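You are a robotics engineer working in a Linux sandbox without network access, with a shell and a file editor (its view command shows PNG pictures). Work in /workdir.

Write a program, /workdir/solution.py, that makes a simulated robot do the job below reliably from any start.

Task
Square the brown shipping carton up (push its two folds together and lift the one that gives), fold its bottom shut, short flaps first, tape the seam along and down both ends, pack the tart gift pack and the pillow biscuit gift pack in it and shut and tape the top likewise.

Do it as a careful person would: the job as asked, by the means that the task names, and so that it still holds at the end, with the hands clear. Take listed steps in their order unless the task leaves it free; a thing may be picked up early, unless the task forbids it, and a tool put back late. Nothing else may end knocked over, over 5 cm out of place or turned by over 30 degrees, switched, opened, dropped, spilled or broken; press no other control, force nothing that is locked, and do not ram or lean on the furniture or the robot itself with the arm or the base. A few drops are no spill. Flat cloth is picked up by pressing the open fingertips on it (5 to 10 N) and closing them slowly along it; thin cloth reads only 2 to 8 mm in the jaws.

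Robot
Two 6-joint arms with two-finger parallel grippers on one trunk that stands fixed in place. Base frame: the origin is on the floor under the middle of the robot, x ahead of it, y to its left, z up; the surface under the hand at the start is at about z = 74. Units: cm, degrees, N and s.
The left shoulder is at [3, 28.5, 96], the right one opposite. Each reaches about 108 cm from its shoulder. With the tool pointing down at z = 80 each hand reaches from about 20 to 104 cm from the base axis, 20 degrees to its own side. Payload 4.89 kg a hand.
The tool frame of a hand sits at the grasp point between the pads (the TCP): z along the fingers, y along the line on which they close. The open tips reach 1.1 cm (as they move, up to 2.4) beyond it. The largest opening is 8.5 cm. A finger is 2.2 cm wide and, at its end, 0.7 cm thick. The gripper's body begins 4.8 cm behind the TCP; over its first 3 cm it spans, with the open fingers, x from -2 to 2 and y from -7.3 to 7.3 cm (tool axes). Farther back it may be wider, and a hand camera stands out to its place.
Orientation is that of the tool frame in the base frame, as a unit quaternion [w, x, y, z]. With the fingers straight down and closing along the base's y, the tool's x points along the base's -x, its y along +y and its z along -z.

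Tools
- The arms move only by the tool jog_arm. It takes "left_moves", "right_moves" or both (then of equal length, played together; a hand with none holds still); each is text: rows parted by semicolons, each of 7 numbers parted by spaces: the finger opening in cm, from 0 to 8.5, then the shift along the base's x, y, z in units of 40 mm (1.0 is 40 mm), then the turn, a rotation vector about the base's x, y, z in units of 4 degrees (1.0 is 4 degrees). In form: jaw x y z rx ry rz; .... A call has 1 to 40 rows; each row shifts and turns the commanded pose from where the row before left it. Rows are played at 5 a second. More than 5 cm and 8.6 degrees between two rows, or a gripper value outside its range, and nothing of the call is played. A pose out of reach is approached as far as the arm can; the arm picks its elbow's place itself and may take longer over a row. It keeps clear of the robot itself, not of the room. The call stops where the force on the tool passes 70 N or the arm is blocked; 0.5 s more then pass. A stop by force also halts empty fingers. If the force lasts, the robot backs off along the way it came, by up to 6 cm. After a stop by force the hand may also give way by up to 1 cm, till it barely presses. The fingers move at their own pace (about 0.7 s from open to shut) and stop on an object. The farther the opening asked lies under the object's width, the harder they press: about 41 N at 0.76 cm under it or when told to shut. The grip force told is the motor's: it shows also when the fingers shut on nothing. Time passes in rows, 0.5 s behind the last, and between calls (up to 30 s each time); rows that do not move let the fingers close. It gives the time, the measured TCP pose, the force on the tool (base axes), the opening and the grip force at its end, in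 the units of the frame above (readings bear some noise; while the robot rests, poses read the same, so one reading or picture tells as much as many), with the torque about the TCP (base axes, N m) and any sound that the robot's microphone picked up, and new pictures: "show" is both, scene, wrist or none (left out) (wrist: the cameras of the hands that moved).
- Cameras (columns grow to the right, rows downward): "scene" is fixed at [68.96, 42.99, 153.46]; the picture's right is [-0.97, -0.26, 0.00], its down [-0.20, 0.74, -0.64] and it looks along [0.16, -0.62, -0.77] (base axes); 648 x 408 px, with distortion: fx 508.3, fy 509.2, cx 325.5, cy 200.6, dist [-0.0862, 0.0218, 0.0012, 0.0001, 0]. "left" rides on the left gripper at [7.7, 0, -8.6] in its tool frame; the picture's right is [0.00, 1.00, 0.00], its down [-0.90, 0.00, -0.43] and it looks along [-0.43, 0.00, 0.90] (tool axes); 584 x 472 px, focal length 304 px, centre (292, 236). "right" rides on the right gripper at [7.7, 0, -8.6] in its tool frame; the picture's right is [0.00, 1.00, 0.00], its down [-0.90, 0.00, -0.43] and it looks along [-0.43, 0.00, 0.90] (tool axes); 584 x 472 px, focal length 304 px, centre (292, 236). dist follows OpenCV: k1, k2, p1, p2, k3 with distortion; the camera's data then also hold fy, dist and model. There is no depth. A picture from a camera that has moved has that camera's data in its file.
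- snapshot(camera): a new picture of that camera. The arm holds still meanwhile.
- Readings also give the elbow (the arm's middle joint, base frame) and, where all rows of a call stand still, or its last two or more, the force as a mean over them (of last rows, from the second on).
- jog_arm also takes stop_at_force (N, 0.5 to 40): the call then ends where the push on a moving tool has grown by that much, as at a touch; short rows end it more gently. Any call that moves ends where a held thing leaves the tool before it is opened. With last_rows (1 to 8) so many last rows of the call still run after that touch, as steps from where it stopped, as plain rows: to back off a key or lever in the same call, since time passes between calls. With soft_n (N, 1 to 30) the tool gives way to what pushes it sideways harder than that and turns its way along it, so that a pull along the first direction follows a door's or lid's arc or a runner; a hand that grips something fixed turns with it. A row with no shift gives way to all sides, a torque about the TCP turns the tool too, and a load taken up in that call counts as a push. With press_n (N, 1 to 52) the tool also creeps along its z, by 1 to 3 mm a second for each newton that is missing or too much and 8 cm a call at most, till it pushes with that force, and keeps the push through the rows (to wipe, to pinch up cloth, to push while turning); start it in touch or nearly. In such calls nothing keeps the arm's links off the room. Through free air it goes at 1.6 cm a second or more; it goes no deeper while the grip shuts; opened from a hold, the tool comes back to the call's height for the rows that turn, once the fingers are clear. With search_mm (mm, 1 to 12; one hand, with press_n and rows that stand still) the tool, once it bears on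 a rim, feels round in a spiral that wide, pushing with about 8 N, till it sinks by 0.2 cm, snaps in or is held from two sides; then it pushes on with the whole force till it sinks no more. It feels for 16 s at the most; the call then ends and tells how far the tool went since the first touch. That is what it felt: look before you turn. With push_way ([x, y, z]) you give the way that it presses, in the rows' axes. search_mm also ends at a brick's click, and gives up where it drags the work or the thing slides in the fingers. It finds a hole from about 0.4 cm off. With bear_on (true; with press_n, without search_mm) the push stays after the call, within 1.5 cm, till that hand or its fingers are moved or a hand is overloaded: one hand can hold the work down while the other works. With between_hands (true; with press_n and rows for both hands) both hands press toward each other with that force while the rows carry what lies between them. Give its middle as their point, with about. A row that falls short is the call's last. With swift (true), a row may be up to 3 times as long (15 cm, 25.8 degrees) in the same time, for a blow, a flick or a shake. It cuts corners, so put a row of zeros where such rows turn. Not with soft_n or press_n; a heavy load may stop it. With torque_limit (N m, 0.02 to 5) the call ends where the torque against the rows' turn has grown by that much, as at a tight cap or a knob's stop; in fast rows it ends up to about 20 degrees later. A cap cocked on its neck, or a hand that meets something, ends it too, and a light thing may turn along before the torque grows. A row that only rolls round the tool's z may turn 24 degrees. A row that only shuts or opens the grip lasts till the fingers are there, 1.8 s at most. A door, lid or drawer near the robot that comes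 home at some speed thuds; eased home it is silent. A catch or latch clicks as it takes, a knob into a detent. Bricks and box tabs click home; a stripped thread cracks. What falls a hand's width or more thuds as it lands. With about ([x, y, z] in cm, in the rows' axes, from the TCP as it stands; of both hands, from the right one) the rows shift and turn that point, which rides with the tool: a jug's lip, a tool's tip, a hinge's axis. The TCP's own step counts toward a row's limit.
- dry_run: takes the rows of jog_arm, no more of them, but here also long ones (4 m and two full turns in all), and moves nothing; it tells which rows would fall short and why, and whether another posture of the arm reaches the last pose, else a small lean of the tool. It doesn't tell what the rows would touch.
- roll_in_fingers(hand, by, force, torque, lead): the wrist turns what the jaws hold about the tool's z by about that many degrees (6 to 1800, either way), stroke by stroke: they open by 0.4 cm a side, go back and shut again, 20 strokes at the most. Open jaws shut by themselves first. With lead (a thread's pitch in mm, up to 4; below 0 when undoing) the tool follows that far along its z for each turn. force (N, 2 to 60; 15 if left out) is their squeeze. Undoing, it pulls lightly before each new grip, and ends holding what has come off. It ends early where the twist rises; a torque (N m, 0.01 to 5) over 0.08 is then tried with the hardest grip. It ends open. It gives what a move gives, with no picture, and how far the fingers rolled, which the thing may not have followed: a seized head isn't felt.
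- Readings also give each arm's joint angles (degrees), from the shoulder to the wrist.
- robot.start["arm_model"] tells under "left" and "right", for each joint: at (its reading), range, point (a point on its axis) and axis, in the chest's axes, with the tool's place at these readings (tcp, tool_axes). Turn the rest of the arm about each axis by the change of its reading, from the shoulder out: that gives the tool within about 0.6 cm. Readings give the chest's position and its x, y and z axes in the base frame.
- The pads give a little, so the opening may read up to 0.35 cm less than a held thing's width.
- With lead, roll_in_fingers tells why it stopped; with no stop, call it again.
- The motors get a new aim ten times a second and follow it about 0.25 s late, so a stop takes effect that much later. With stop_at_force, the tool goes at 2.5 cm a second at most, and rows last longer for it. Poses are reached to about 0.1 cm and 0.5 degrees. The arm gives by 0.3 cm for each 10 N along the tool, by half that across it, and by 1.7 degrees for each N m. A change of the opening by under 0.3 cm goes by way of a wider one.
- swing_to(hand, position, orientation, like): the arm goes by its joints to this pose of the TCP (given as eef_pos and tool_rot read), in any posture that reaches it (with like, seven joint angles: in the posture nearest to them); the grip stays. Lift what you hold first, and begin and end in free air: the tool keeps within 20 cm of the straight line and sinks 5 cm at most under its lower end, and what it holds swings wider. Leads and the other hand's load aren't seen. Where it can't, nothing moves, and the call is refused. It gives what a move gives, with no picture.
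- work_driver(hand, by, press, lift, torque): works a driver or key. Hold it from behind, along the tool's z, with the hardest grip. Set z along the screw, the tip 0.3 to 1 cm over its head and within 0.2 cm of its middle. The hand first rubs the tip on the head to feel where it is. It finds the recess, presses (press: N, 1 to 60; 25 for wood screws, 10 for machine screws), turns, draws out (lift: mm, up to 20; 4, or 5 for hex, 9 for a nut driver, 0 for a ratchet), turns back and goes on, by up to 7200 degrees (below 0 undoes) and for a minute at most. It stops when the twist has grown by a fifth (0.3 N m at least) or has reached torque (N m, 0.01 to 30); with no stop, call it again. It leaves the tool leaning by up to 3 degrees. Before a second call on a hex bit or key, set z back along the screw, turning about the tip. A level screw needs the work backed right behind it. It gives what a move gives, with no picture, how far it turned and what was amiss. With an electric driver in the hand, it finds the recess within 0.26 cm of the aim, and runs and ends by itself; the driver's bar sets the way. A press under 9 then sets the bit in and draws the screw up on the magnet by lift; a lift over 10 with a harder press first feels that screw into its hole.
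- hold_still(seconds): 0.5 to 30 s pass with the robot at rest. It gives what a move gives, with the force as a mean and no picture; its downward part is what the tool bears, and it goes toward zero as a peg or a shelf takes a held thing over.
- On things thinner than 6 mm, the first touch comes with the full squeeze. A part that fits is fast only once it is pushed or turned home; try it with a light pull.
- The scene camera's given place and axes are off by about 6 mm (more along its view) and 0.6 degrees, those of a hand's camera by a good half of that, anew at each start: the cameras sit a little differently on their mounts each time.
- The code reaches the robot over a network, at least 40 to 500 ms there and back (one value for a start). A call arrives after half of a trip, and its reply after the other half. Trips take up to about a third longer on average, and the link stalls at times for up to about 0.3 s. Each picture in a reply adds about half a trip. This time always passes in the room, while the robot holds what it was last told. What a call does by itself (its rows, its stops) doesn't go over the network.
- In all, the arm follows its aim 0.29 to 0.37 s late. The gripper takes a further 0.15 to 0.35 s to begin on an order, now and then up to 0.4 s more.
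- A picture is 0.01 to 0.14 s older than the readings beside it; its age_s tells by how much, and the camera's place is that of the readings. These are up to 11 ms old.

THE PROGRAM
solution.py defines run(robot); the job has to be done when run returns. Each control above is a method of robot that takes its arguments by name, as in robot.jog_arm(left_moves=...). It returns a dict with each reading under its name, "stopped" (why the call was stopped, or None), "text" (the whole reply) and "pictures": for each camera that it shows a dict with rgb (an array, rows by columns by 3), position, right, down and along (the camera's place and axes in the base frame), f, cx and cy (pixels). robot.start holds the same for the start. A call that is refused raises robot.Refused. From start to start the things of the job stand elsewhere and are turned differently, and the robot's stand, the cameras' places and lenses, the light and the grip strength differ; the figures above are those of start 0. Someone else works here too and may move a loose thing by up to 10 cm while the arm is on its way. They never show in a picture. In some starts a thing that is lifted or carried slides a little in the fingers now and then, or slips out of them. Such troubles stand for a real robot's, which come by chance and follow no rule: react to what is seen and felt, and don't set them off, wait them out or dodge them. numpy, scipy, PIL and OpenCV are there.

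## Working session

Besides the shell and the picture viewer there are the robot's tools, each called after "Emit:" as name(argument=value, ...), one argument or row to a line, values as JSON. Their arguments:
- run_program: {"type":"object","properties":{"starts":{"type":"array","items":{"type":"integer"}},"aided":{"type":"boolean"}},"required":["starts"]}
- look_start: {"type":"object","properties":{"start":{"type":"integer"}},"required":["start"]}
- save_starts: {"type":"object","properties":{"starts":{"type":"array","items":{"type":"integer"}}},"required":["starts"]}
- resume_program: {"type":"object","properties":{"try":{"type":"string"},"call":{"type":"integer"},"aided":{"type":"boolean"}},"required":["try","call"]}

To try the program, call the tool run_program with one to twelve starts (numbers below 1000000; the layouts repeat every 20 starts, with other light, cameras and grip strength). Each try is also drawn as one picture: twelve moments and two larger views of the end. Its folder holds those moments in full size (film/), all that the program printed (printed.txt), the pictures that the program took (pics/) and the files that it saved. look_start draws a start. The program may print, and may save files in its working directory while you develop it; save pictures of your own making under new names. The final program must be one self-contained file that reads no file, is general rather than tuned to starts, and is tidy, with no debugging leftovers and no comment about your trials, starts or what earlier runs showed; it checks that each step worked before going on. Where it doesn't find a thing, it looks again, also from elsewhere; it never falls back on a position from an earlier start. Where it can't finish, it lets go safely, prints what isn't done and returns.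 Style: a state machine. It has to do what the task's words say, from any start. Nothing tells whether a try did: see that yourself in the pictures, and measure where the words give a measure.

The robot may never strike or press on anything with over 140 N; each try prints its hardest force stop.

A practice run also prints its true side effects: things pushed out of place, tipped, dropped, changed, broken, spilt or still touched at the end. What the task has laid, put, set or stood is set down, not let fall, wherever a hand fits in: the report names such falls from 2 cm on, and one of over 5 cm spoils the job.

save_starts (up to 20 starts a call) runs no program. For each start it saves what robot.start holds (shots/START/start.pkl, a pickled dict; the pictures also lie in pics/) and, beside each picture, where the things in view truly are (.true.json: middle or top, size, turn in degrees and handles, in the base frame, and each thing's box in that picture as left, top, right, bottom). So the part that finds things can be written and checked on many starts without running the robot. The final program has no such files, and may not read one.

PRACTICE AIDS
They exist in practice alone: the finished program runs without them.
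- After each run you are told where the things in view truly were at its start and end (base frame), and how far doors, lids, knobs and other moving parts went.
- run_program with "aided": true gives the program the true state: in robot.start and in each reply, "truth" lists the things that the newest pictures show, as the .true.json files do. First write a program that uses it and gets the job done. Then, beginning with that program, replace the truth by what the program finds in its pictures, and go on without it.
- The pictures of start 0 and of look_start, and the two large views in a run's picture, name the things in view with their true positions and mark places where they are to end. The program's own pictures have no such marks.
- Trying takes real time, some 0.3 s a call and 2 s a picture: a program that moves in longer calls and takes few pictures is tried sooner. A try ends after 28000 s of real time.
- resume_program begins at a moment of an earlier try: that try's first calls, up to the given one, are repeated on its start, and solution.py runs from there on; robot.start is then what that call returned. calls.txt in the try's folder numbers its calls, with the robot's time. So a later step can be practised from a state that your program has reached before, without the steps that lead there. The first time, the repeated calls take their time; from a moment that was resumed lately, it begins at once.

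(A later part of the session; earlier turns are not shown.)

```bash
cd /workdir/dev; cat src/50_job.py
```

```text
# ---------------------------------------------------------------- the job

# The tape gun's frame: the origin in the roller, x along the handle toward the roller, y toward the roll.
GUN_GRIP = shift(-20.3, 3.1, 0) @ facing(X - Z, -X - Z)
GUN_UPRIGHT = facing(-Y, -Z)
PACKS = ("tart", "pillow")
SEAM = -29              # heading of the seam while it is taped
HOLD_AT, HOLD_LEAN, HOLD_JAW = -5.5, 26, 4.6    # the left hand on the long flaps: place along the seam, lean, opening


def viewpoint(target, toward, degrees, distance):
    """The tool pose from which a hand's camera sees a point, clear of its own fingers."""
    orientation = lean(toward, degrees, toward)
    eye = vec(*target) - distance * place(orientation, [-sin(12), 0, cos(12)])
    return shift(eye) @ orientation @ shift(-7.7, 0, 8.6)


class Job:
    def __init__(self, robot):
        self.rig = Rig(robot)
        self.eyes = Eyes(robot)
        self.table = None       # near edge of the table, level with the tape gun
        self.gun = None
        self.carton = None
        self.packs = {}
        self.end = 0            # the end of the carton that is being shut: 0 bottom, 1 top
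        self.to_pack = list(PACKS)

    # ------------------------------------------------------------ looking

    def look_at_carton(self):
        guess = self.carton
        tall = guess.angle > 15
        target = guess.pose[:3, 3]
        goals = {"left": viewpoint(target, vec(-0.3, 1, 0), 35 if tall else 25, 44),
                 "right": viewpoint(target, vec(-1, -0.9, 0), 30 if tall else 20, 44)}
        self.rig.travel(goals, height=guess.boards()[..., 2].max() + 6, jaw=8.5)
        self.carton = self.eyes.carton([self.eyes.picture(h) for h in HANDS], guess)
        return self.carton

    def survey(self):
        goals = {"left": viewpoint((80, -2, TABLE), vec(-1, 0.7, 0), 22, 55),
                 "right": viewpoint((76, -36, TABLE), vec(-1, 0, 0), 15, 55)}
        self.rig.travel(goals, height=108, jaw=8.5)
        pictures = [self.eyes.picture(c) for c in (*HANDS, "scene")]
        self.table, self.gun, self.carton, self.packs = self.eyes.everything(pictures)
        return "lay out"

    # ------------------------------------------------------------ squaring the carton up

    def flat_frame(self):
        return level(*self.carton.pose[:2, 3], TABLE, heading(self.carton.pose))

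    def lay_out(self):
        """Slides the flat carton to where both folds are free, the one that gives to the right."""
        goal = vec(self.table[0] + 5, self.table[1] + 24.5, -90)
        for _ in range(6):
            self.look_at_carton()
            now = vec(*self.carton.pose[:2, 3], heading(self.carton.pose))
            way = goal - now
            way[2] = wrap(way[2])
            if np.all(np.abs(way) < [1.5, 0.9, 3]):
                return "open"
            way[2] = np.clip(way[2], -48, 48)
            self.slide(now, way)
        raise Trouble("the flat carton would not slide into place")

    def slide(self, now, way):
        rig = self.rig
        spots = {h: place(turn(Z, -now[2] - way[2] / 2), [-1.5, 7.5 * SIDE[h], 0]) for h in HANDS}
        leans = {"left": lean(vec(-0.75, 0.66, 0), 30, -X), "right": lean(vec(-0.5, -1, 0), 5, -X)}

        def hands(at, depth):
            frame = level(at[0], at[1], TABLE, at[2])
            return {h: tip(place(frame, spots[h]) + depth[h] * Z, leans[h], 0) for h in HANDS}

        above = hands(now, {"left": 2.7, "right": 2.4})
        rig.travel(above, height=TABLE + 14, jaw=0)
        for hand in HANDS:
            if not rig.touch(hand, shift(0, 0, -2.6) @ above[hand]):
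                raise Trouble("the flat carton was not felt under the fingers")
        zero = hands(now, dict.fromkeys(HANDS, 0))
        depth = {h: rig.aim[h][2, 3] - zero[h][2, 3] - 0.45 for h in HANDS}
        rig.go(**hands(now, depth), rest=2)
        rig.go(**each([hands(at, depth) for at in self.clear_slide(now, way)]), step=1.0, rest=2)
        rig.go(**raised(rig.aim, 6))
        self.carton = lying(*(now + way), self.carton.angle)

    def clear_slide(self, now, way):
        """The order of shifting and turning that keeps the flat carton farthest from the other things."""
        things = [(place(self.gun, [-10.2, 6.05, 0]), 5.8)] + [(place(self.gun, [x, 3.1, 0]), 1.7) for x in (-28, -22)]
        things += [(place(p, [x, 0, 0]), 2.8) for p in self.packs.values() for x in (-4, 0, 4)]
        parts = steps(0, 1, 0.125)
        ways = [[now + way * t for t in steps(0, 1, 0.05)]]
        for order in itertools.permutations(np.diag(way)):
            ways.append([now + sum(order[:i]) + order[i] * t for i in range(3) for t in parts])

        def crowding(poses):
            worst = 0.0
            for x, y, yaw in poses:
                frame = inverse(level(x, y, 0, yaw))
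                for point, radius in things:
                    gap = np.linalg.norm(np.maximum(np.abs(place(frame, point)[:2]) - [17.2, 12.2], 0))
                    worst = max(worst, radius - gap)
            return round(worst, 1)

        return min(ways, key=crowding)

    def open(self):
        """Pushes the two folds together and lifts the right one till the walls stand square."""
        rig = self.rig
        flat = self.flat_frame()
        across, jaw, fold = flat[:3, 0], 5.0, (LONG + SHORT) / 2

        def left(x, degrees=0.0):
            point = place(flat, [x, 0, 0.15 + 2 * FINGER * sin(degrees)])
            return tip(point, lean(-across, degrees, -across), jaw, x=-FINGER)

        def right(x, z=0.84):
            return tip(place(flat, [x, 0, z]), lean(across, 20, across), jaw, x=-FINGER)

        beside = {"left": left(-fold - 1.1), "right": right(fold + 1.3)}
        rig.travel(raised(beside, 7), height=TABLE + 16, jaw=jaw)
        rig.go(**raised(beside, 1.5), step=1.5)
        if rig.move(**beside, step=0.4, stop_at_force=4):
            raise Trouble("a finger met something beside the folds")
        rig.go(left=left(-fold), step=0.5)
        if not rig.touch("right", right(fold - 2), force=5, step=0.15):
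            raise Trouble("the folds were not felt")
        met = (place(rig.aim["right"], [-FINGER, 0, tip_reach(jaw)]) - flat[:3, 3]) @ across
        if abs(met - fold) > 0.7:
            raise Trouble("the folds were not where they were seen")
        rig.move(left=left(-fold), right=[right(met - 0.5), right(met - 0.6, 2.4), right(met - 1.2, 2.5)],
                 step=0.3, rest=3)

        carry = vec(max(69.0, self.table[0] + 5), self.table[1] + 24.5, TABLE) - flat[:3, 3]

        def pinch(angle, carried):
            degrees = np.interp(angle, [45, 80], [0, 26])
            height = 0.15 + 2 * FINGER * sin(degrees)
            out = BOARD * sin(angle) if height < 0.6 else (BOARD - (height - BOARD) * cos(angle)) / sin(angle)
            squeeze = np.interp(angle, [8, 25, 45, 90], [1.1, 0.7, 0.4, 0.25])
            x = met - SHORT * (1 - cos(angle)) - squeeze * cos(angle / 2)
            z = BOARD + SHORT * sin(angle) - 0.8 * squeeze * sin(angle / 2)
            return {"left": shift(carry * carried) @ left(-fold - out, degrees), "right": shift(carry * carried) @ right(x, z)}

        rig.move(**each([pinch(a, 0) for a in steps(9, 24, 3)]), rest=2)
        if rig.force("left") @ across < -30:
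            raise Trouble("the folds did not give")
        self.follow([pinch(a, 0) for a in steps(24, 45, 3)] + [pinch(45, t) for t in steps(0, 1, 0.1)])
        self.follow([pinch(a, 1) for a in steps(45, 90, 3)], rest=20)
        self.follow([pinch(a, 1) for a in steps(90, 45, 3)])
        rig.move(left=shift(Z - 1.5 * across) @ rig.aim["left"], right=shift(2.5 * across) @ rig.aim["right"],
                 jaw=jaw + 0.6, step=0.5)
        self.carton = lying(*place(shift(carry) @ flat, [-SHORT / 2 * (1 - cos(45)), 0, 0])[:2], heading(flat), 45)
        return "stand"

    def follow(self, poses, **options):
        """Takes both hands through poses, and goes on where open fingers merely lost touch."""
        for _ in range(4):
            stopped = self.rig.move(**each(poses), **options)
            if not stopped:
                return
            if "left the tool" not in stopped:
                break
            gaps = [sum(np.linalg.norm(p[h][:3, 3] - self.rig.aim[h][:3, 3]) for h in HANDS) for p in poses]
            poses = poses[int(np.argmin(gaps)):]
        raise Trouble("a move was " + stopped.split(";")[0])

    @staticmethod
    def flap_grips(carton, bend=0.0):
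        """The hands on the two short bottom flaps, bent toward the left wall's side by a part of 30 degrees."""
        grips = {}
        for hand, index, along, slant, most in (("left", 0, 1.0, 40, 30), ("right", 1, -2.0, 35, 25)):
            wall = carton.wall(index) @ turn(Z, -90 * SIDE[hand])
            grips[hand] = (wall @ shift(0, along, SHORT_HINGE) @ turn(Y, -most * bend) @ shift(0, 0, FLAP - 1.3)
                           @ facing(-Z * cos(slant) - Y * sin(slant), -Y))
        return grips

    def stand(self):
        """Takes the tube by its short bottom flaps, creases it square and stands it bottom up."""
        rig = self.rig
        carton = self.look_at_carton()
        if carton.angle < 15:
            raise Trouble("the carton is still flat")
        grips = self.flap_grips(carton)
        rig.travel({h: grips[h] @ shift(0, 0, -6) for h in HANDS}, height=TABLE + 24, jaw=4)
        rig.go(**grips, step=1.5)
        rig.grip(HANDS, 0)
        self.check_flap_grips()

        held = lying(carton.pose[0, 3], self.table[1] + 31, -90, 90).resting(2).pose
        self.carry([Carton(blend(carton.pose, held, t), carton.angle + (90 - carton.angle) * t).resting(2 * t ** 0.5)
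                    for t in steps(0, 1, 0.1)])
        self.carry([Carton(held, a) for a in steps(90, 136, 5)], rest=35)
        self.carry([Carton(held, a) for a in steps(136, 90, 5)])

        stood = Carton(level(*self.work_place(), 0, SEAM)).resting()
        parts = steps(0, 1, 0.05)
        rig.go(**each([self.flap_grips(Carton(blend(held, stood.pose, t)).resting(2 - t), t) for t in parts]))
        self.check_flap_grips()
        grips = self.flap_grips(stood, 1)
        rig.go(**grips, step=0.4)
        grips = self.flap_grips(stood, 0.5)
        rig.go(**grips, rest=2)
        rig.grip(["right"], 4)
        rig.go(right=[grips["right"] @ shift(0, 0, -5), shift(0, -12, 8) @ grips["right"] @ shift(0, 0, -5)])
        rig.go(left=self.flap_grips(stood)["left"], swing=4)
        rig.grip(["left"], 4)
        rig.go(left=rig.aim["left"] @ shift(0, 0, -8))
        self.carton = stood
        return "align"

    def work_place(self):
        return max(66.0, self.table[0] + 8), self.table[1] + 31.5

    def carry(self, cartons, rest=0):
        self.rig.go(**each([self.flap_grips(c) for c in cartons]), rest=rest)
        self.check_flap_grips()

    def check_flap_grips(self):
        if not all(0.15 < self.rig.width(h) < 0.9 for h in HANDS):
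            raise Trouble("a short flap is not in the fingers")

    # ------------------------------------------------------------ shutting an end

    def align(self):
        """Brings a standing carton back to the work place if it is far from it."""
        d, w = between(self.look_at_carton().footing(), level(*self.work_place(), self.carton.pose[2, 3], SEAM))
        if np.linalg.norm(d) < 3 and abs(w[2]) < 26:
            return "fold short"
        self.draw_into_place()
        self.rig.grip(["left"], 4)
        self.rig.go(left=self.rig.aim["left"] @ shift(0, 0, -7), jaw=4.6)
        return "align"

    def draw_into_place(self):
        """The left hand pinches the left long flap and slides the carton to where the tape gun reaches both ends."""
        rig, carton = self.rig, self.carton
        frame = carton.footing()
        goal = level(*self.work_place(), frame[2, 3], SEAM)
        index = max((2, 3), key=lambda i: carton.wall(i)[:3, 1] @ frame[:3, 1])

        def grip(at, bent):
            hinge = at @ shift(HOLD_AT, (SHORT + BOARD) / 2, LONG_HINGE)
            return hinge @ turn(X, bent) @ tip((FLAP - 2.9) * Z, lean(-X, HOLD_LEAN, -X), 0, x=FINGER)

        first = grip(frame, carton.flaps[self.end, index])
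        rig.travel({"left": first @ shift(0, 0, -5)}, height=frame[2, 3] + LONG_HINGE + FLAP + 5, jaw=HOLD_JAW)
        rig.go(left=first, step=1.5)
        rig.grip(["left"], 0)
        if not 0.15 < rig.width("left") < 0.9:
            raise Trouble("the long flap is not in the fingers")
        rig.go(left=[grip(blend(frame, goal, t), 0) for t in np.linspace(0, 1, 6)], step=1.0, swing=4, rest=2)
        self.carton = carton.posed(goal @ inverse(frame) @ carton.pose)
        self.carton.flaps[self.end, index] = 0

    def fold_short(self):
        """Folds both short flaps in, well beyond level, till they stay down."""
        rig = self.rig
        frame = self.carton.footing() @ shift(0, 0, SHORT_HINGE)

        def hands(angle):
            poses = {}
            for hand, sign, degrees, camera in (("left", -1, 21, -X), ("right", 1, 4, X - 0.3 * Y)):
                point = vec(sign * (LONG / 2 - 5.3 * sin(angle) + BOARD * cos(angle)), sign * 1.2,
                            5.3 * cos(angle) + BOARD * sin(angle))
                edge = FINGER * np.clip((angle - 90 - degrees) / 10, -1, 1)
                poses[hand] = frame @ tip(point, turn(X, 8 * sign) @ lean(sign * X, degrees, camera), 0, x=edge)
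            return poses

        deepest = (145, 138)[self.end]
        rig.travel(hands(-22), height=frame[2, 3] + FLAP + 6, jaw=0)
        rig.go(**each([hands(a) for a in steps(-22, deepest, 6)]), rest=3)
        rig.wait(20)
        rig.go(**each([hands(a) for a in steps(deepest, 115, 8)]))
        rig.go(**raised(rig.aim, 14))
        self.carton.flaps[self.end, :2] = 88
        return "fold long"

    def fold_long(self):
        """Folds the long flaps down, one hand always holding; the left ends up astride the seam."""
        rig = self.rig
        self.look_at_carton()
        self.draw_into_place()
        frame = self.carton.footing() @ shift(0, 0, LONG_HINGE)

        def on_flap(sign, angle, radius, x):
            return vec(x, sign * ((SHORT + BOARD) / 2 - radius * sin(angle) + BOARD / 2 * cos(angle)),
                       radius * cos(angle) + BOARD / 2 * sin(angle))

        def left(angle):
            return frame @ tip(on_flap(1, angle, 4.5, HOLD_AT), lean(-X, HOLD_LEAN, -X), HOLD_JAW, x=FINGER, y=HOLD_JAW / 2)

        def right(angle):
            radius = np.interp(angle, [0, 55], [5.5, 4.0])
            return frame @ tip(on_flap(-1, angle, radius, 1.5), lean(-Y, 35, -Y), 0, x=FINGER * np.clip((angle - 55) / 10, -1, 1))

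        first = self.carton.flaps[self.end, 2:].min() - 14
        rig.travel({"right": right(first)}, height=frame[2, 3] + FLAP + 6, jaw=0)
        rig.go(right=[right(a) for a in steps(first, 96, 5)], rest=2)
        rig.grip(["left"], HOLD_JAW)
        rig.go(left=[left(a) for a in (0, *steps(0, 96, 5))], step=1.0, rest=3)
        print("held", rig.force("left"), rig.force("right"))
        rig.go(right=[shift(0, 0, 3) @ rig.aim["right"], shift(0, -8, 12) @ rig.aim["right"]], rest=2)
        self.carton.flaps[self.end] = 90
        rig.travel({"right": viewpoint(self.carton.pose[:3, 3], vec(-0.3, -1, 0), 25, 40)}, jaw=8.5)
        self.carton = self.eyes.carton([self.eyes.picture(h) for h in HANDS], self.carton)
        return "take gun"

    # ------------------------------------------------------------ taping

    def take_gun(self):
        rig = self.rig
        middle = place(self.gun, [-14, 4, 0])
        rig.travel({"right": viewpoint(middle, vec(-1, 0.25, 0), 8, 36)}, height=rig.aim["right"][2, 3], jaw=7)
        self.gun = self.eyes.gun([self.eyes.picture("right")], self.gun)
        grip = self.gun_grip()
        rig.travel({"right": shift(0, 0, 7) @ grip})
        self.eyes.gun([self.eyes.picture("right")], self.gun)
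        rig.go(right=grip, step=1.5)
        rig.grip(["right"], 0, rest=8)
        if not 1.8 < rig.width("right") < 2.9:
            raise Trouble("the tape gun's handle is not in the fingers")
        rig.go(right=[shift(0, 0, 3) @ grip, shift(-3, 6, 22) @ grip])
        return "tape"

    def gun_grip(self):
        """The hand on the handle of the lying gun, swung a little away from the wall."""
        grip = self.gun @ GUN_GRIP
        return shift(grip[:3, 3]) @ turn(Z, -10) @ shift(-grip[:3, 3]) @ grip

    def tape(self):
        """Rolls one strip up the far end, along the seam and down the near end."""
        rig = self.rig
        frame = self.carton.footing() @ shift(0, 0, LONG_HINGE + BOARD / 2)
        end = LONG / 2 + BOARD + ROLLER
        far, near = -30, 66     # the handle's tilt toward the robot at the two ends
        off = np.zeros(3)       # by how much the faces were felt elsewhere than they were seen
        grip = GUN_GRIP

        def gun(x, z, tilt):
            return frame @ shift(vec(x, 0, z) + off) @ turn(Y, -tilt) @ GUN_UPRIGHT @ grip

        def pressing(x, z, tilt, push):
            """The hand aimed as far beyond a spot of the roller as the arm gives under a push."""
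            pose = gun(x, z, tilt)
            force = frame[:3, :3] @ push
            lever = (pose @ inverse(grip))[:3, 3] - pose[:3, 3]
            return shift(0.03 * force + 3.6e-4 * np.cross(np.cross(lever, force), lever)) @ pose

        def press(spots, push):
            """Rolls through spots (x, z, tilt); tells how much of the push is felt at the last."""
            rig.heard = ""
            rig.go(right=[pressing(*spot, push) for spot in spots], step=0.5, swing=3, rest=3)
            felt = (weight - rig.force("right")) @ frame[:3, :3] @ unit(push)
            print("roll", np.round(spots[-1], 1), "felt %.1f" % felt, off.round(2), rig.heard[7:], rig.width("right"), "T%.2f" % np.linalg.norm(rig.now["right_torque"]))
            return felt

        def roll(spots, push):
            """Rolls through spots and corrects the aim till the push is felt at the last."""
            way, force = unit(push), np.linalg.norm(push)
            give = np.linalg.norm(pressing(*spots[-1], way)[:3, 3] - gun(*spots[-1])[:3, 3])
            for _ in range(10):
                felt = press(spots, push)
                spots = spots[-1:]
                off[:] += way * 0.7 * give * (force - felt)
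                if felt > 0.8 * force:
                    return
            raise Trouble("the roller does not meet the carton")

        def roll_off(spots, push):
            """Rolls on till the roller runs over an edge; gives the spot where it did."""
            for spot in spots:
                if press([spot], push) < 1.5:
                    return spot
            raise Trouble("the carton's edge was not felt")

        def along(first, last):
            return [(x, ROLLER, np.interp(-x, [-9, 1, 9], [-10, 0, near])) for x in steps(first, last, 0.5)]

        rig.travel({"right": gun(5, 6, 0)}, height=rig.aim["right"][2, 3])
        rig.go(right=gun(4, 3.2, 0), rest=4)
        held = self.eyes.held_gun(self.eyes.picture("left"), rig.pose("right") @ inverse(grip), self.carton)
        grip = inverse(held) @ rig.pose("right")
        print("grip", rig.now["right_grip_force"], between(GUN_GRIP, grip))
        off[0] = 0.8
        rig.go(right=[gun(end + 0.6, 2.8, 0), gun(end + 0.8, -1, -10), gun(end + 0.3, -TAPE_END, far)], step=1.5, rest=4)
        weight = rig.force("right")
        for z in (-TAPE_END, -3, -1.1):
            roll([(end, z, far)], -5.6 * X)
        off[2] += roll_off([(end, z, far) for z in np.arange(-0.3, 4, 0.45)], -5.6 * X)[1] - 0.8
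        rig.go(right=[gun(end - 0.6, 1.7, far + 8), gun(9.9, 1.9, -10)], step=0.5)
        roll([(9.9, ROLLER, -10)], -7.5 * Z)
        for first, last in ((9.9, 7.5), (7.5, 5), (5, 2.5)):
            roll(along(first, last), -7.5 * Z)

        # The tape now holds the flaps: the left hand makes way and steadies the carton from the side.
        aside = frame @ tip(vec(-2, 5.3, 0), lean(Y, 35, Y), 5.2, x=FINGER)
        lifted = shift(0, 0, 2.5) @ rig.aim["left"]
        rig.go(left=[lifted, shift(frame[:3, :3] @ vec(-2, 7, 1)) @ lifted, shift(0, 0, 2) @ aside], jaw=5.2)
        rig.go(left=shift(0, 0, -0.55) @ aside, step=0.5, rest=2)

        for first, last in ((2.5, -1), (-1, -4), (-4, -6.5), (-6.5, -9)):
            roll(along(first, last), -7.5 * Z)
        off[0] += roll_off([(x, ROLLER, near) for x in np.arange(-10, -15, -0.5)], -7.5 * Z)[0] + 11.45
        rig.go(right=[gun(-end - 0.5, 0.5, near), gun(-end - 0.5, -0.7, near)], step=0.5)
        for z in (-0.7, -2.8, -TAPE_END):
            roll([(-end, z, near)], 5.6 * X)
        rig.go(right=gun(-end, -TAPE_END, 30), swing=3)
        rig.go(right=[gun(-end - x, z, 30) for x, z in ((4, -TAPE_END), (9, -2))], step=1.0)
        rig.go(left=shift(0, 0, 4) @ rig.aim["left"], jaw=6, step=1.0)
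        return "put gun back"

    def put_gun_back(self):
        rig = self.rig
        rig.travel({"left": viewpoint(self.carton.pose[:3, 3], vec(-0.3, 1, 0), 35, 44)})
        grip = self.gun_grip()
        rig.go(right=shift(0, -8, 4) @ rig.aim["right"])
        rig.travel({"right": shift(0, 0, 3) @ grip}, height=TABLE + 32)
        rig.touch("right", shift(0, 0, -1) @ grip, force=3)
        rig.grip(["right"], 7)
        rig.go(right=shift(0, 0, 10) @ rig.aim["right"], step=1.5)
        return "check seam"

    def check_seam(self):
        self.look_at_carton()
        return "turn over" if self.end == 0 else "finish"

    # ------------------------------------------------------------ turning over and packing

    def turn_over(self):
        """Clamps the long walls between the hands and rolls the carton over by a quarter."""
        rig = self.rig
        carton = self.carton
        axis = carton.pose[:3, 1] * np.sign(carton.pose[1, 1])
        yaw = np.degrees(np.arctan2(-axis[0], axis[1]))
        bottom = carton.pose[:3, 2]
        start = level(*(carton.pose[:3, 3] + bottom * (1.0 if bottom[2] > 0.7 else -2.0)), yaw)
        inside = inverse(start) @ carton.pose

        def hands(frame, half):
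            return {h: frame @ turn(Y, -57) @ tip(SIDE[h] * half * Y, lean(SIDE[h] * Y, degrees, SIDE[h] * Y), 6, x=-FINGER)
                    for h, degrees in zip(HANDS, (48, 30))}

        wall = SHORT / 2 + BOARD
        rig.travel(hands(start, wall + 2.5), height=carton.boards()[..., 2].max() + 5, jaw=6)
        rig.go(**hands(start, wall + 0.8), step=1.0)
        if not rig.move(**hands(start, wall - 1.0), step=0.2, stop_at_force=4):
            raise Trouble("the carton was not felt between the hands")
        half = np.mean([SIDE[h] * place(inverse(start) @ rig.aim[h], [-FINGER, 0, tip_reach(6)])[1] for h in HANDS])
        rig.go(**hands(start, half - 0.45), rest=3)
        print("clamp", half, rig.force("left"), rig.force("right"))

        goal = level(*self.work_place(), 0, -6) @ turn(Y, 90) @ inside
        way = [carton.posed(blend(carton.pose, goal, t)).resting(min(1, 10 * t)) for t in steps(0, 1, 0.05)]
        self.follow([hands(c.pose @ inverse(inside), half - 0.45) for c in way], rest=2)
        print("clamp", half, rig.force("left"), rig.force("right"))
        self.carton = way[-1].resting()
        last = self.carton.pose @ inverse(inside)
        rig.move(**hands(last, half - 0.45), step=0.3, rest=2)
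        rig.move(**hands(last, wall + 2.5), jaw=6.6, step=0.5)
        self.look_at_carton()
        if self.carton.pose[2, 2] > -0.7:
            return "turn over"
        self.end = 1
        return "spread"

    def spread(self):
        """Bends the long top flaps outward, to let the hand and its camera in."""
        rig = self.rig
        frame = self.carton.footing() @ shift(0, 0, LONG_HINGE)

        def hands(angle):
            point = vec(0, SHORT / 2 + 5.6 * sin(angle), 5.6 * cos(angle))
            return {h: frame @ tip(point * [1, SIDE[h], 1], lean(SIDE[h] * Y, degrees, SIDE[h] * Y), 0, x=FINGER)
                    for h, degrees in zip(HANDS, (20, 10))}

        rig.travel(hands(-16), height=frame[2, 3] + FLAP + 6, jaw=0)
        rig.go(**each([hands(a) for a in steps(-16, 55, 6)]), rest=10)
        rig.go(**each([hands(a) for a in steps(55, 10, 8)]))
        self.carton.flaps[1, 2:] = -27
        return "take pack"

    def pack_grip(self, pack):
        """The left hand's grip on a pack that leaves the most room to the joints and to the other things."""
        obstacles = [self.carton.boards().reshape(-1, 3), self.carton.boards().mean(1)]
        obstacles += [place(self.packs[n], CORNERS * PACK / 2) for n in self.to_pack[1:]]
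        obstacles += [[(self.table[0] + 36 + 0.65 * z, self.table[1] + y, TABLE + z)
                       for y in range(36, 51, 2) for z in range(0, 27, 2)]]
        obstacles = np.vstack(obstacles)
        hand = np.array([(0, 5.5, -5), (0, -5.5, -5), (8, 0, -10), (-4, 0, -10), (0, 0, -14), (0, 0, -20)], float)

        def grip(flip, yaw, tilt):
            return pack @ shift(0, 0, PACK[2] / 2 - 0.2) @ turn(Z, flip + yaw) @ turn(X, tilt) @ lean(-X, 12, X)

        def cost(choice):
            pose = grip(*choice)
            gap = np.linalg.norm(place(pose, hand)[:, None] - obstacles, axis=2).min()
            spare = self.rig.arms["left"].spare(shift(0, 0, 5) @ pose)
            return abs(choice[1]) + abs(choice[2]) + 20 * max(0, 4.5 - gap) + 5 * max(0, 10 - spare) + 500 * (spare < 0)

        return grip(*min(itertools.product((0, 180), (0, -12, 12), (0, -10, 10, -20, 20)), key=cost))

    def take_pack(self):
        rig = self.rig
        self.look_at_carton()
        name = self.to_pack[0]
        middle = self.packs[name][:3, 3]
        toward = unit((rig.arms["left"].points[0] - middle) * [1, 1, 0])
        rig.travel({"left": viewpoint(middle, toward, 22, 32)}, height=TABLE + 24)
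        self.packs[name] = self.eyes.pack([self.eyes.picture("left")], name, self.packs[name])
        grip = self.pack_grip(self.packs[name])
        rig.travel({"left": shift(0, 0, 7) @ grip}, height=TABLE + 20)
        self.eyes.pack([self.eyes.picture("left")], name, self.packs[name])
        rig.go(left=grip, step=1.0)
        rig.grip(["left"], 4.2, rest=8)
        rig.go(left=shift(0, 0, 5) @ grip, step=1.0, rest=2)
        print("pack", rig.width("left"), rig.force("left"), rig.now["left_grip_force"])
        if not 5.0 < rig.width("left") < 6.2:
            raise Trouble("the %s pack is not in the fingers" % name)
        return "put pack"

    def put_pack(self):
        rig = self.rig
        offset, tilt = (5.0, 20) if len(self.to_pack) == 2 else (-2.4, 0)
        frame = self.carton.footing()
        floor = TABLE + 2 * BOARD
        height = PACK[2] / 2 * cos(tilt) + PACK[1] / 2 * sin(tilt)
        pack = level(*place(frame, [offset, 0, 0])[:2], floor + height, heading(frame)) @ turn(Y, -tilt) @ turn(Z, -90)
        goal = pack @ shift(0, 0, PACK[2] / 2 - 0.2) @ lean(-X, 12, X)
        above = shift(16 * Z - 0.6 * offset * frame[:3, 0]) @ goal
        rig.travel({"left": above}, height=TABLE + 25)
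        self.eyes.pack([self.eyes.picture("left")], self.to_pack[0], None)
        rig.go(left=shift(0, 0, 5) @ goal, step=1.0)
        rig.touch("left", shift(0, 0, -1.5) @ goal, force=4)
        print("put", rig.aim["left"][2, 3] - goal[2, 3], rig.force("left"))
        rig.grip(["left"], 6.6)
        rig.go(left=[rig.aim["left"] @ shift(0, 0, -4), shift(0, 0, 3) @ above], step=1.0)
        self.packs[self.to_pack.pop(0)] = pack
        return "take pack" if self.to_pack else "align"

    def finish(self):
        return None


def run(robot):
    job = Job(robot)
    state = "survey"
    while state:
        state = getattr(job, state.replace(" ", "_"))()
```

```bash
cd /workdir/dev; cat t3.py fake.py cam.py mont.py last.sh; cat /tmp/q.py; ls ../runs/023_start11
```

```text
"""kinematic dry run of the whole job on all layouts, perfect sight"""
from fake import *
import json,pickle
G=load(); globals().update({k:v for k,v in G.items() if not k.startswith('__')})
G['print']=lambda *a:None
def layout(n):
    T={}
    for c in('scene','left','right'):
        for t in json.load(open(f'/workdir/shots/{n}/pics/000_{c}.true.json'))['things']: T[t['name']]=t
    g=T['blue tape gun']; c=T['brown shipping carton']; m=place(level(*c['centre'],c['yaw']),[7,0,0])
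    return vec(g['centre'][0]-15.3,g['centre'][1]),level(*g['centre'],g['yaw'])@shift(13.95,-4.9,0),lying(m[0],m[1],c['yaw'],2),{k:level(*T[n]['centre'],T[n]['yaw']) for k,n in(('tart','tart gift pack'),('pillow','pillow biscuit gift pack'))}
class Blind:
    def __init__(s,L): s.L=L
    def picture(s,c): return None
    def everything(s,p): return s.L
    def carton(s,p,g): return g
    def gun(s,p,g): return g
    def pack(s,p,n,g): return g
    def held_gun(s,p,g,c): return g
    def __getattr__(s,n): return lambda *a,**k:None
class FRig(Rig):
    def move(s,left=None,right=None,**k):
        if 'stop_at_force' in k and s.state!='open-down':
            f={'open':.38,'turn over':.5,'lay out':.55,'put pack':.77,'put gun back':.75}.get(s.state,1)
            if s.state=='open' and left is not None: return super().move(left,right)
            super().move(*[None if w is None else blend(s.aim[h],w,f) for h,w in zip(HANDS,(left,right))]); return 'touch'
        return super().move(left,right,**k)
    def width(s,h): return {'stand':.35,'align':.35,'fold long':.35,'take gun':2.2,'tape':2.2,'take pack':5.5,'put pack':5.5}.get(getattr(s,'state',''),8.5)
    def force(s,h):
        return vec(0,0,0)
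    def wait(s,t): pass
src=open('/workdir/dev/src/50_job.py').read().replace('felt > 0.8 * force','True').replace('(force - felt)','0').replace('press([spot], push) < 1.5','press([spot], push) < 1.5 and (spot[1] > .7 and spot[0] > 0 or spot[0] < -11.4)'); exec(src,G); Job=G['Job']
for n in map(int,sys.argv[1:]) if sys.argv[1:] else range(20):
    L=layout(n); f=Fake(tuple(L[0].round(1).tolist())); f.start.update(arm_model=kin.M); f.start['chest position']=[0,0,96]
    j=Job(f); j.rig=FRig(f); j.eyes=Blind(L); st='survey'; print('layout',n)
    while st:
        j.rig.state=st
        try: nx=getattr(j,st.replace(' ','_'))()
        except Trouble as e: print('  ',st,'TROUBLE',e); break
        f.report(st+str(j.end)); st=nx
"""offline kinematic stand-in: reach, joint limits, gaps to wall/table/leaflet/other arm"""
import sys,glob; sys.path.insert(0,'/workdir/dev')
import kin
from kin import ARM,gap,boxgap,room
import numpy as np
from lib import R2q,Rot
def load(*files):
    G={}
    for f in sorted(glob.glob('/workdir/dev/src/*.py'))+['/workdir/dev/aid.py']+list(files): exec(compile(open(f).read(),f,'exec'),G)
    return G
STANDS=[(64,-54.5),(64,-44.5),(49,-39.5),(49,-54.5),(59,-39.5)]
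class Fake:
    class Refused(Exception): pass
    def __init__(s,stand,q=None):
        s.x0,s.y0=stand; s.q=q or {h:ARM[h].q0.copy() for h in ARM}; s.jaw={h:8.5 for h in ARM}; s.aim={h:ARM[h].fk(s.q[h])[:2] for h in ARM}; s.reset(); s.start=s.read(); s.boxes={}; s.rows=0
    def reset(s): s.w={}
    def low(s,k,v,extra=''):
        if k not in s.w or v<s.w[k][0]: s.w[k]=(v,extra)
    def read(s):
        r=dict(stopped=None,text='',t=0.)
        for h in ARM:
            p,R,_,_=ARM[h].fk(s.q[h]); r.update({h+'_eef_pos':p,h+'_tool_rot':R2q(R),h+'_gripper_width':s.jaw[h],h+'_wrist_force':[0,0,0],h+'_torque':[0,0,0],h+'_grip_force':0,h+'_joint angles':list(np.insert(s.q[h],2,0))})
        return r
    def jog_arm(s,left_moves=None,right_moves=None,**k):
        M={h:[np.array(l.split(),float) for l in m.split(';')] for h,m in(('left',left_moves),('right',right_moves)) if m}
        for i in range(len(next(iter(M.values())))):
            s.rows+=1
            for h in M:
                v=M[h][i]; p,R=s.aim[h]; s.aim[h]=(p+4*v[1:4],Rot.from_rotvec(np.radians(4*v[4:])).as_matrix()@R); s.jaw[h]=v[0]
                q,e=ARM[h].ik(*s.aim[h],s.q[h]); H=h[0].upper(); s.low(H+'jump',-np.abs(q-s.q[h]).max()); s.q[h]=q
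                s.low(H+'err',-e); m=np.minimum(q-ARM[h].lim[:,0],ARM[h].lim[:,1]-q); m[2]=min(m[2]+10,99); s.low(H+'lim',m.min(),'j%d'%(m.argmin()+1)); s.low(H+'elbow',q[2]); s.low(H+'sing',abs(q[4]))
            if i%2==0 or i==len(M[h])-1: s.check()
        return s.read()
    def check(s):
        B={h:ARM[h].balls(s.q[h],s.jaw[h]) for h in ARM}; g=gap(B['left'],B['right']); s.low('arms',g[0],'%d/%d'%g[1:])
        for h in ARM:
            for k,v in room(B[h],(s.x0+15.3,s.y0)).items(): s.low(h[0].upper()+k,v)
            for k,(c,R,half,parts) in s.boxes.items():
                v,n=boxgap(B[h][np.isin(B[h][:,4],parts)],c,R,half); s.low(h[0].upper()+k,v,'p%d'%n)
    def hold_still(s,**k): return s.read()
    def report(s,tag,always=False):
        lim=dict(jump=-25,err=-.15,lim=3,elbow=14,sing=10,wall=1,table=1,leaf=1)
        bad=['%s %.1f%s'%(k,v,e and '('+e+')') for k,(v,e) in s.w.items() if always or v<lim.get(k[1:],1.5 if k=='arms' else 1)]
        if bad: print('  ',tag+':',', '.join(bad))
        s.reset(); return bad
import numpy as np, cv2, pickle
def ray(p,uv):
    uv=np.atleast_2d(np.asarray(uv,float))
    K=np.array([[p['f'],0,p['cx']],[0,p.get('fy',p['f']),p['cy']],[0,0,1]])
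    n=cv2.undistortPoints(uv.reshape(-1,1,2),K,np.asarray(p.get('dist',np.zeros(5)),float)).reshape(-1,2)
    return n[:,:1]*np.asarray(p['right'])+n[:,1:]*np.asarray(p['down'])+np.asarray(p['along'])
def onz(p,uv,z):
    d=ray(p,uv); o=np.asarray(p['position']); return o+d*((z-o[2])/d[:,2])[:,None]
def proj(p,P):
    P=np.asarray(P,float); sh=P.shape[:-1]; d=P.reshape(-1,3)-np.asarray(p['position'])
    z=d@np.asarray(p['along']); x=d@np.asarray(p['right'])/z; y=d@np.asarray(p['down'])/z
    if p.get('dist') is not None:
        k1,k2,p1,p2,k3=p['dist']; r=x*x+y*y; g=1+k1*r+k2*r*r+k3*r**3
        x,y=x*g+2*p1*x*y+p2*(r+2*x*x),y*g+p1*(r+2*y*y)+2*p2*x*y
    return np.stack([p['f']*x+p['cx'],p.get('fy',p['f'])*y+p['cy']],-1).reshape(*sh,2)
def ortho(p,x0,x1,y0,y1,z,res,grid=0):
    # up in the picture = +x, left = +y
    xs=np.arange(x1,x0,-res); ys=np.arange(y1,y0,-res)
    X,Y=np.meshgrid(xs,ys,indexing='ij'); uv=proj(p,np.stack([X,Y,X*0+z],-1)).astype('float32')
    im=cv2.remap(np.asarray(p['rgb']).astype('uint8'),uv[...,0],uv[...,1],cv2.INTER_CUBIC)
    if grid:
        o=im.copy()
        for x in np.arange(np.ceil(x0/grid)*grid,x1,grid):
            r=int(round((x1-x)/res)); cv2.line(o,(0,r),(im.shape[1],r),(255,255,0),1); cv2.putText(im,'%g'%x,(0,r),0,.4,(255,255,255))
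        for y in np.arange(np.ceil(y0/grid)*grid,y1,grid):
            c=int(round((y1-y)/res)); cv2.line(o,(c,0),(c,im.shape[0]),(255,255,0),1); cv2.putText(im,'%g'%y,(c,10),0,.4,(255,255,255))
        im=cv2.addWeighted(o,.3,im,.7,0)
    return im
def load(f): return pickle.load(open(f,'rb'))['pic']
def plane(p,o,ea,eb,a0,a1,b0,b1,res,grid=0,gain=1.):
    # picture right = ea, picture up = eb
    As=np.arange(a0,a1,res); Bs=np.arange(b1,b0,-res)
    Bb,Aa=np.meshgrid(Bs,As,indexing='ij'); P=np.asarray(o)+Aa[...,None]*np.asarray(ea)+Bb[...,None]*np.asarray(eb)
    uv=proj(p,P).astype('float32')
    im=cv2.remap(np.asarray(p['rgb']).astype('uint8'),uv[...,0],uv[...,1],cv2.INTER_CUBIC)
    im=(255*np.clip(im/255.,0,1)**(1/gain)).astype('uint8')
    if grid:
        q=im.copy()
        for x in np.arange(np.ceil(b0/grid)*grid,b1,grid):
            r=int(round((b1-x)/res)); cv2.line(q,(0,r),(im.shape[1],r),(255,255,0),1); cv2.putText(im,'%g'%x,(0,r),0,.4,(255,255,255))
        for y in np.arange(np.ceil(a0/grid)*grid,a1,grid):
            c=int(round((y-a0)/res)); cv2.line(q,(c,0),(c,im.shape[0]),(255,255,0),1); cv2.putText(im,'%g'%y,(c,10),0,.4,(255,255,255))
        im=cv2.addWeighted(q,.25,im,.75,0)
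    return im
import sys
from PIL import Image, ImageDraw
def mont(files,out,cols=3,scale=1.0):
    ims=[Image.open(f).convert('RGB') for f in files]
    ims=[i.resize((int(i.width*scale),int(i.height*scale)),Image.LANCZOS) for i in ims]
    w=max(i.width for i in ims); h=max(i.height for i in ims)
    cols=min(cols,len(ims))
    W=Image.new('RGB',(w*cols,h*((len(ims)+cols-1)//cols)))
    for k,(i,f) in enumerate(zip(ims,files)):
        ImageDraw.Draw(i).text((3,3),f.split('/')[-1],fill=(255,255,0)); W.paste(i,((k%cols)*w,(k//cols)*h))
    W.save(out)
if __name__=='__main__':
    mont(sys.argv[3:],'/workdir/v/m.png',int(sys.argv[1]),float(sys.argv[2]))
#!/bin/bash
# prints last run's text, and montage of pictures with given prefix
D=$(ls -d /workdir/runs/*/ | tail -1)
if [ -n "$1" ]; then python3 /workdir/dev/mont.py ${2:-3} ${3:-1} $(ls -v $D$1*.png); fi
echo $D
import sys; sys.path.insert(0,'/workdir/dev')
from fake import *
G=load(); globals().update({k:v for k,v in G.items() if not k.startswith('__')})
calls.txt
film
film.png
pics
printed.txt
see_056_carton.pkl
see_068_carton.pkl
see_070_gun.pkl
see_072_gun.pkl
see_078_held.pkl
see_132_carton.pkl
see_142_carton.pkl
see_152_carton.pkl
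see_158_carton.pkl
see_160_pack.pkl
see_162_pack.pkl
see_167_pack.pkl
see_174_carton.pkl
see_176_pack.pkl
see_178_pack.pkl
see_184_pack.pkl
see_191_carton.pkl
see_199_carton.pkl
see_211_carton.pkl
see_213_gun.pkl
see_215_gun.pkl
see_221_held.pkl
see_267_carton.pkl
solution.py
state_123.pkl
state_129.pkl
state_132.pkl
state_142.pkl
state_152.pkl
state_155.pkl
state_165.pkl
state_171.pkl
state_181.pkl
state_188.pkl
state_191.pkl
state_196.pkl
state_211.pkl
state_218.pkl
state_258.pkl
state_264.pkl
state_267.pkl
state_53.pkl
state_68.pkl
state_75.pkl
```

```bash
cd /workdir; cat runs/023_start11/printed.txt | cut -c1-220 | grep -v '^roll' | head -120
```

```text
== fold long @53 t166
#56 see [66.8 -8.3 86.1] x [ 0.89 -0.45  0.  ] z [-0.  0.  1.] a91 [[86, 86, -1, -1], [0, 0, 0, 0]]
held [ 1.94 -1.88  6.07] [0.75 0.28 7.96]
#68 see [66.1 -7.7 86.1] x [ 0.91 -0.41 -0.  ] z [0. 0. 1.] a87 [[90, 90, 88, 87], [0, 0, 2, 0]]
== take gun @68 t210
== tape @75 t229
grip 20.8 (array([ 0.09, -0.  ,  0.29]), array([ 0.  , -4.03, -0.  ]))
  !121  heard: snap
== put gun back @123 t358
== check seam @129 t378
#132 see [67.4 -7.9 86.1] x [ 0.94 -0.33 -0.  ] z [ 0. -0.  1.] a87 [[90, 90, 90, 90], [0, 0, 1, 0]]
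== turn over @132 t382
clamp 7.328011289835253 [ 3.3  12.43  1.31] [ -3.33 -11.62  -0.44]
clamp 7.328011289835253 [ 0.   11.31  0.07] [ -0.53 -11.55  -1.12]
#142 see [65.  -7.7 84.3] x [ 0.01  0.05 -1.  ] z [ 0.99 -0.12  0.  ] a87 [[90, 90, 90, 90], [0, 0, 1, 0]]
== turn over @142 t408
clamp 7.443092559071797 [-0.6  10.56 -0.13] [ 1.14 -9.98  3.02]
clamp 7.443092559071797 [-1.53  8.83  1.18] [ 1.1  -9.3  -1.54]
  !148 stopped in row 6 (right hand): the held thing left the tool; the commanded pose is now the measured one 
#152 see [66.  -7.9 79.2] x [-0.99  0.12 -0.  ] z [ 0.  0. -1.] a87 [[90, 90, 90, 90], [0, 0, 1, 0]]
== spread @152 t433
== take pack @155 t446
#158 see [66.1 -7.9 79.2] x [-0.99  0.1  -0.  ] z [ 0.  0. -1.] a87 [[90, 90, 90, 90], [0, 0, -27, -27]]
pack 5.53 [ 0.2   0.13 -1.11] 20.8
== put pack @165 t468
put 0.46945016385885197 [-0.3 -0.5 -0.7]
== take pack @171 t491
#174 see [65.9 -7.9 79.2] x [-0.99  0.11 -0.  ] z [ 0.  0. -1.] a87 [[90, 90, 90, 90], [0, 0, -27, -27]]
pack 5.76 [-0.11 -0.17 -1.24] 20.9
== put pack @181 t517
  !182 stopped in row 8 (left hand): the held thing left the tool; the commanded pose is now the measured one 
put -1.190000000000012 [ 1.  -0.3  0.7]
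== align @188 t541
#191 see [65.9 -7.9 79.2] x [-0.99  0.11 -0.  ] z [ 0.  0. -1.] a87 [[90, 90, 90, 90], [0, 0, -27, -27]]
== fold short @191 t548
== fold long @196 t587
#199 see [65.8 -7.9 79.2] x [-1.    0.07  0.  ] z [-0. -0. -1.] a87 [[90, 90, 90, 90], [82, 81, -27, -27]]
held [-0.54  2.29  9.28] [-1.57 -3.81  9.57]
#211 see [66.6 -7.  79.2] x [-0.92  0.38 -0.  ] z [ 0. -0. -1.] a89 [[90, 90, 90, 90], [90, 90, 90, 90]]
== take gun @211 t634
== tape @218 t653
grip 20.8 (array([ 0.12, -0.  ,  0.17]), array([ 0.  , -1.74,  0.  ]))
  !255  heard: snap, rip
  !256  heard: rip, snap
== put gun back @258 t766
== check seam @264 t785
#267 see [67.6 -7.1 79.2] x [-0.94  0.35 -0.  ] z [ 0.  0. -1.] a89 [[90, 90, 90, 90], [90, 90, 90, 90]]
== finish @267 t789
```

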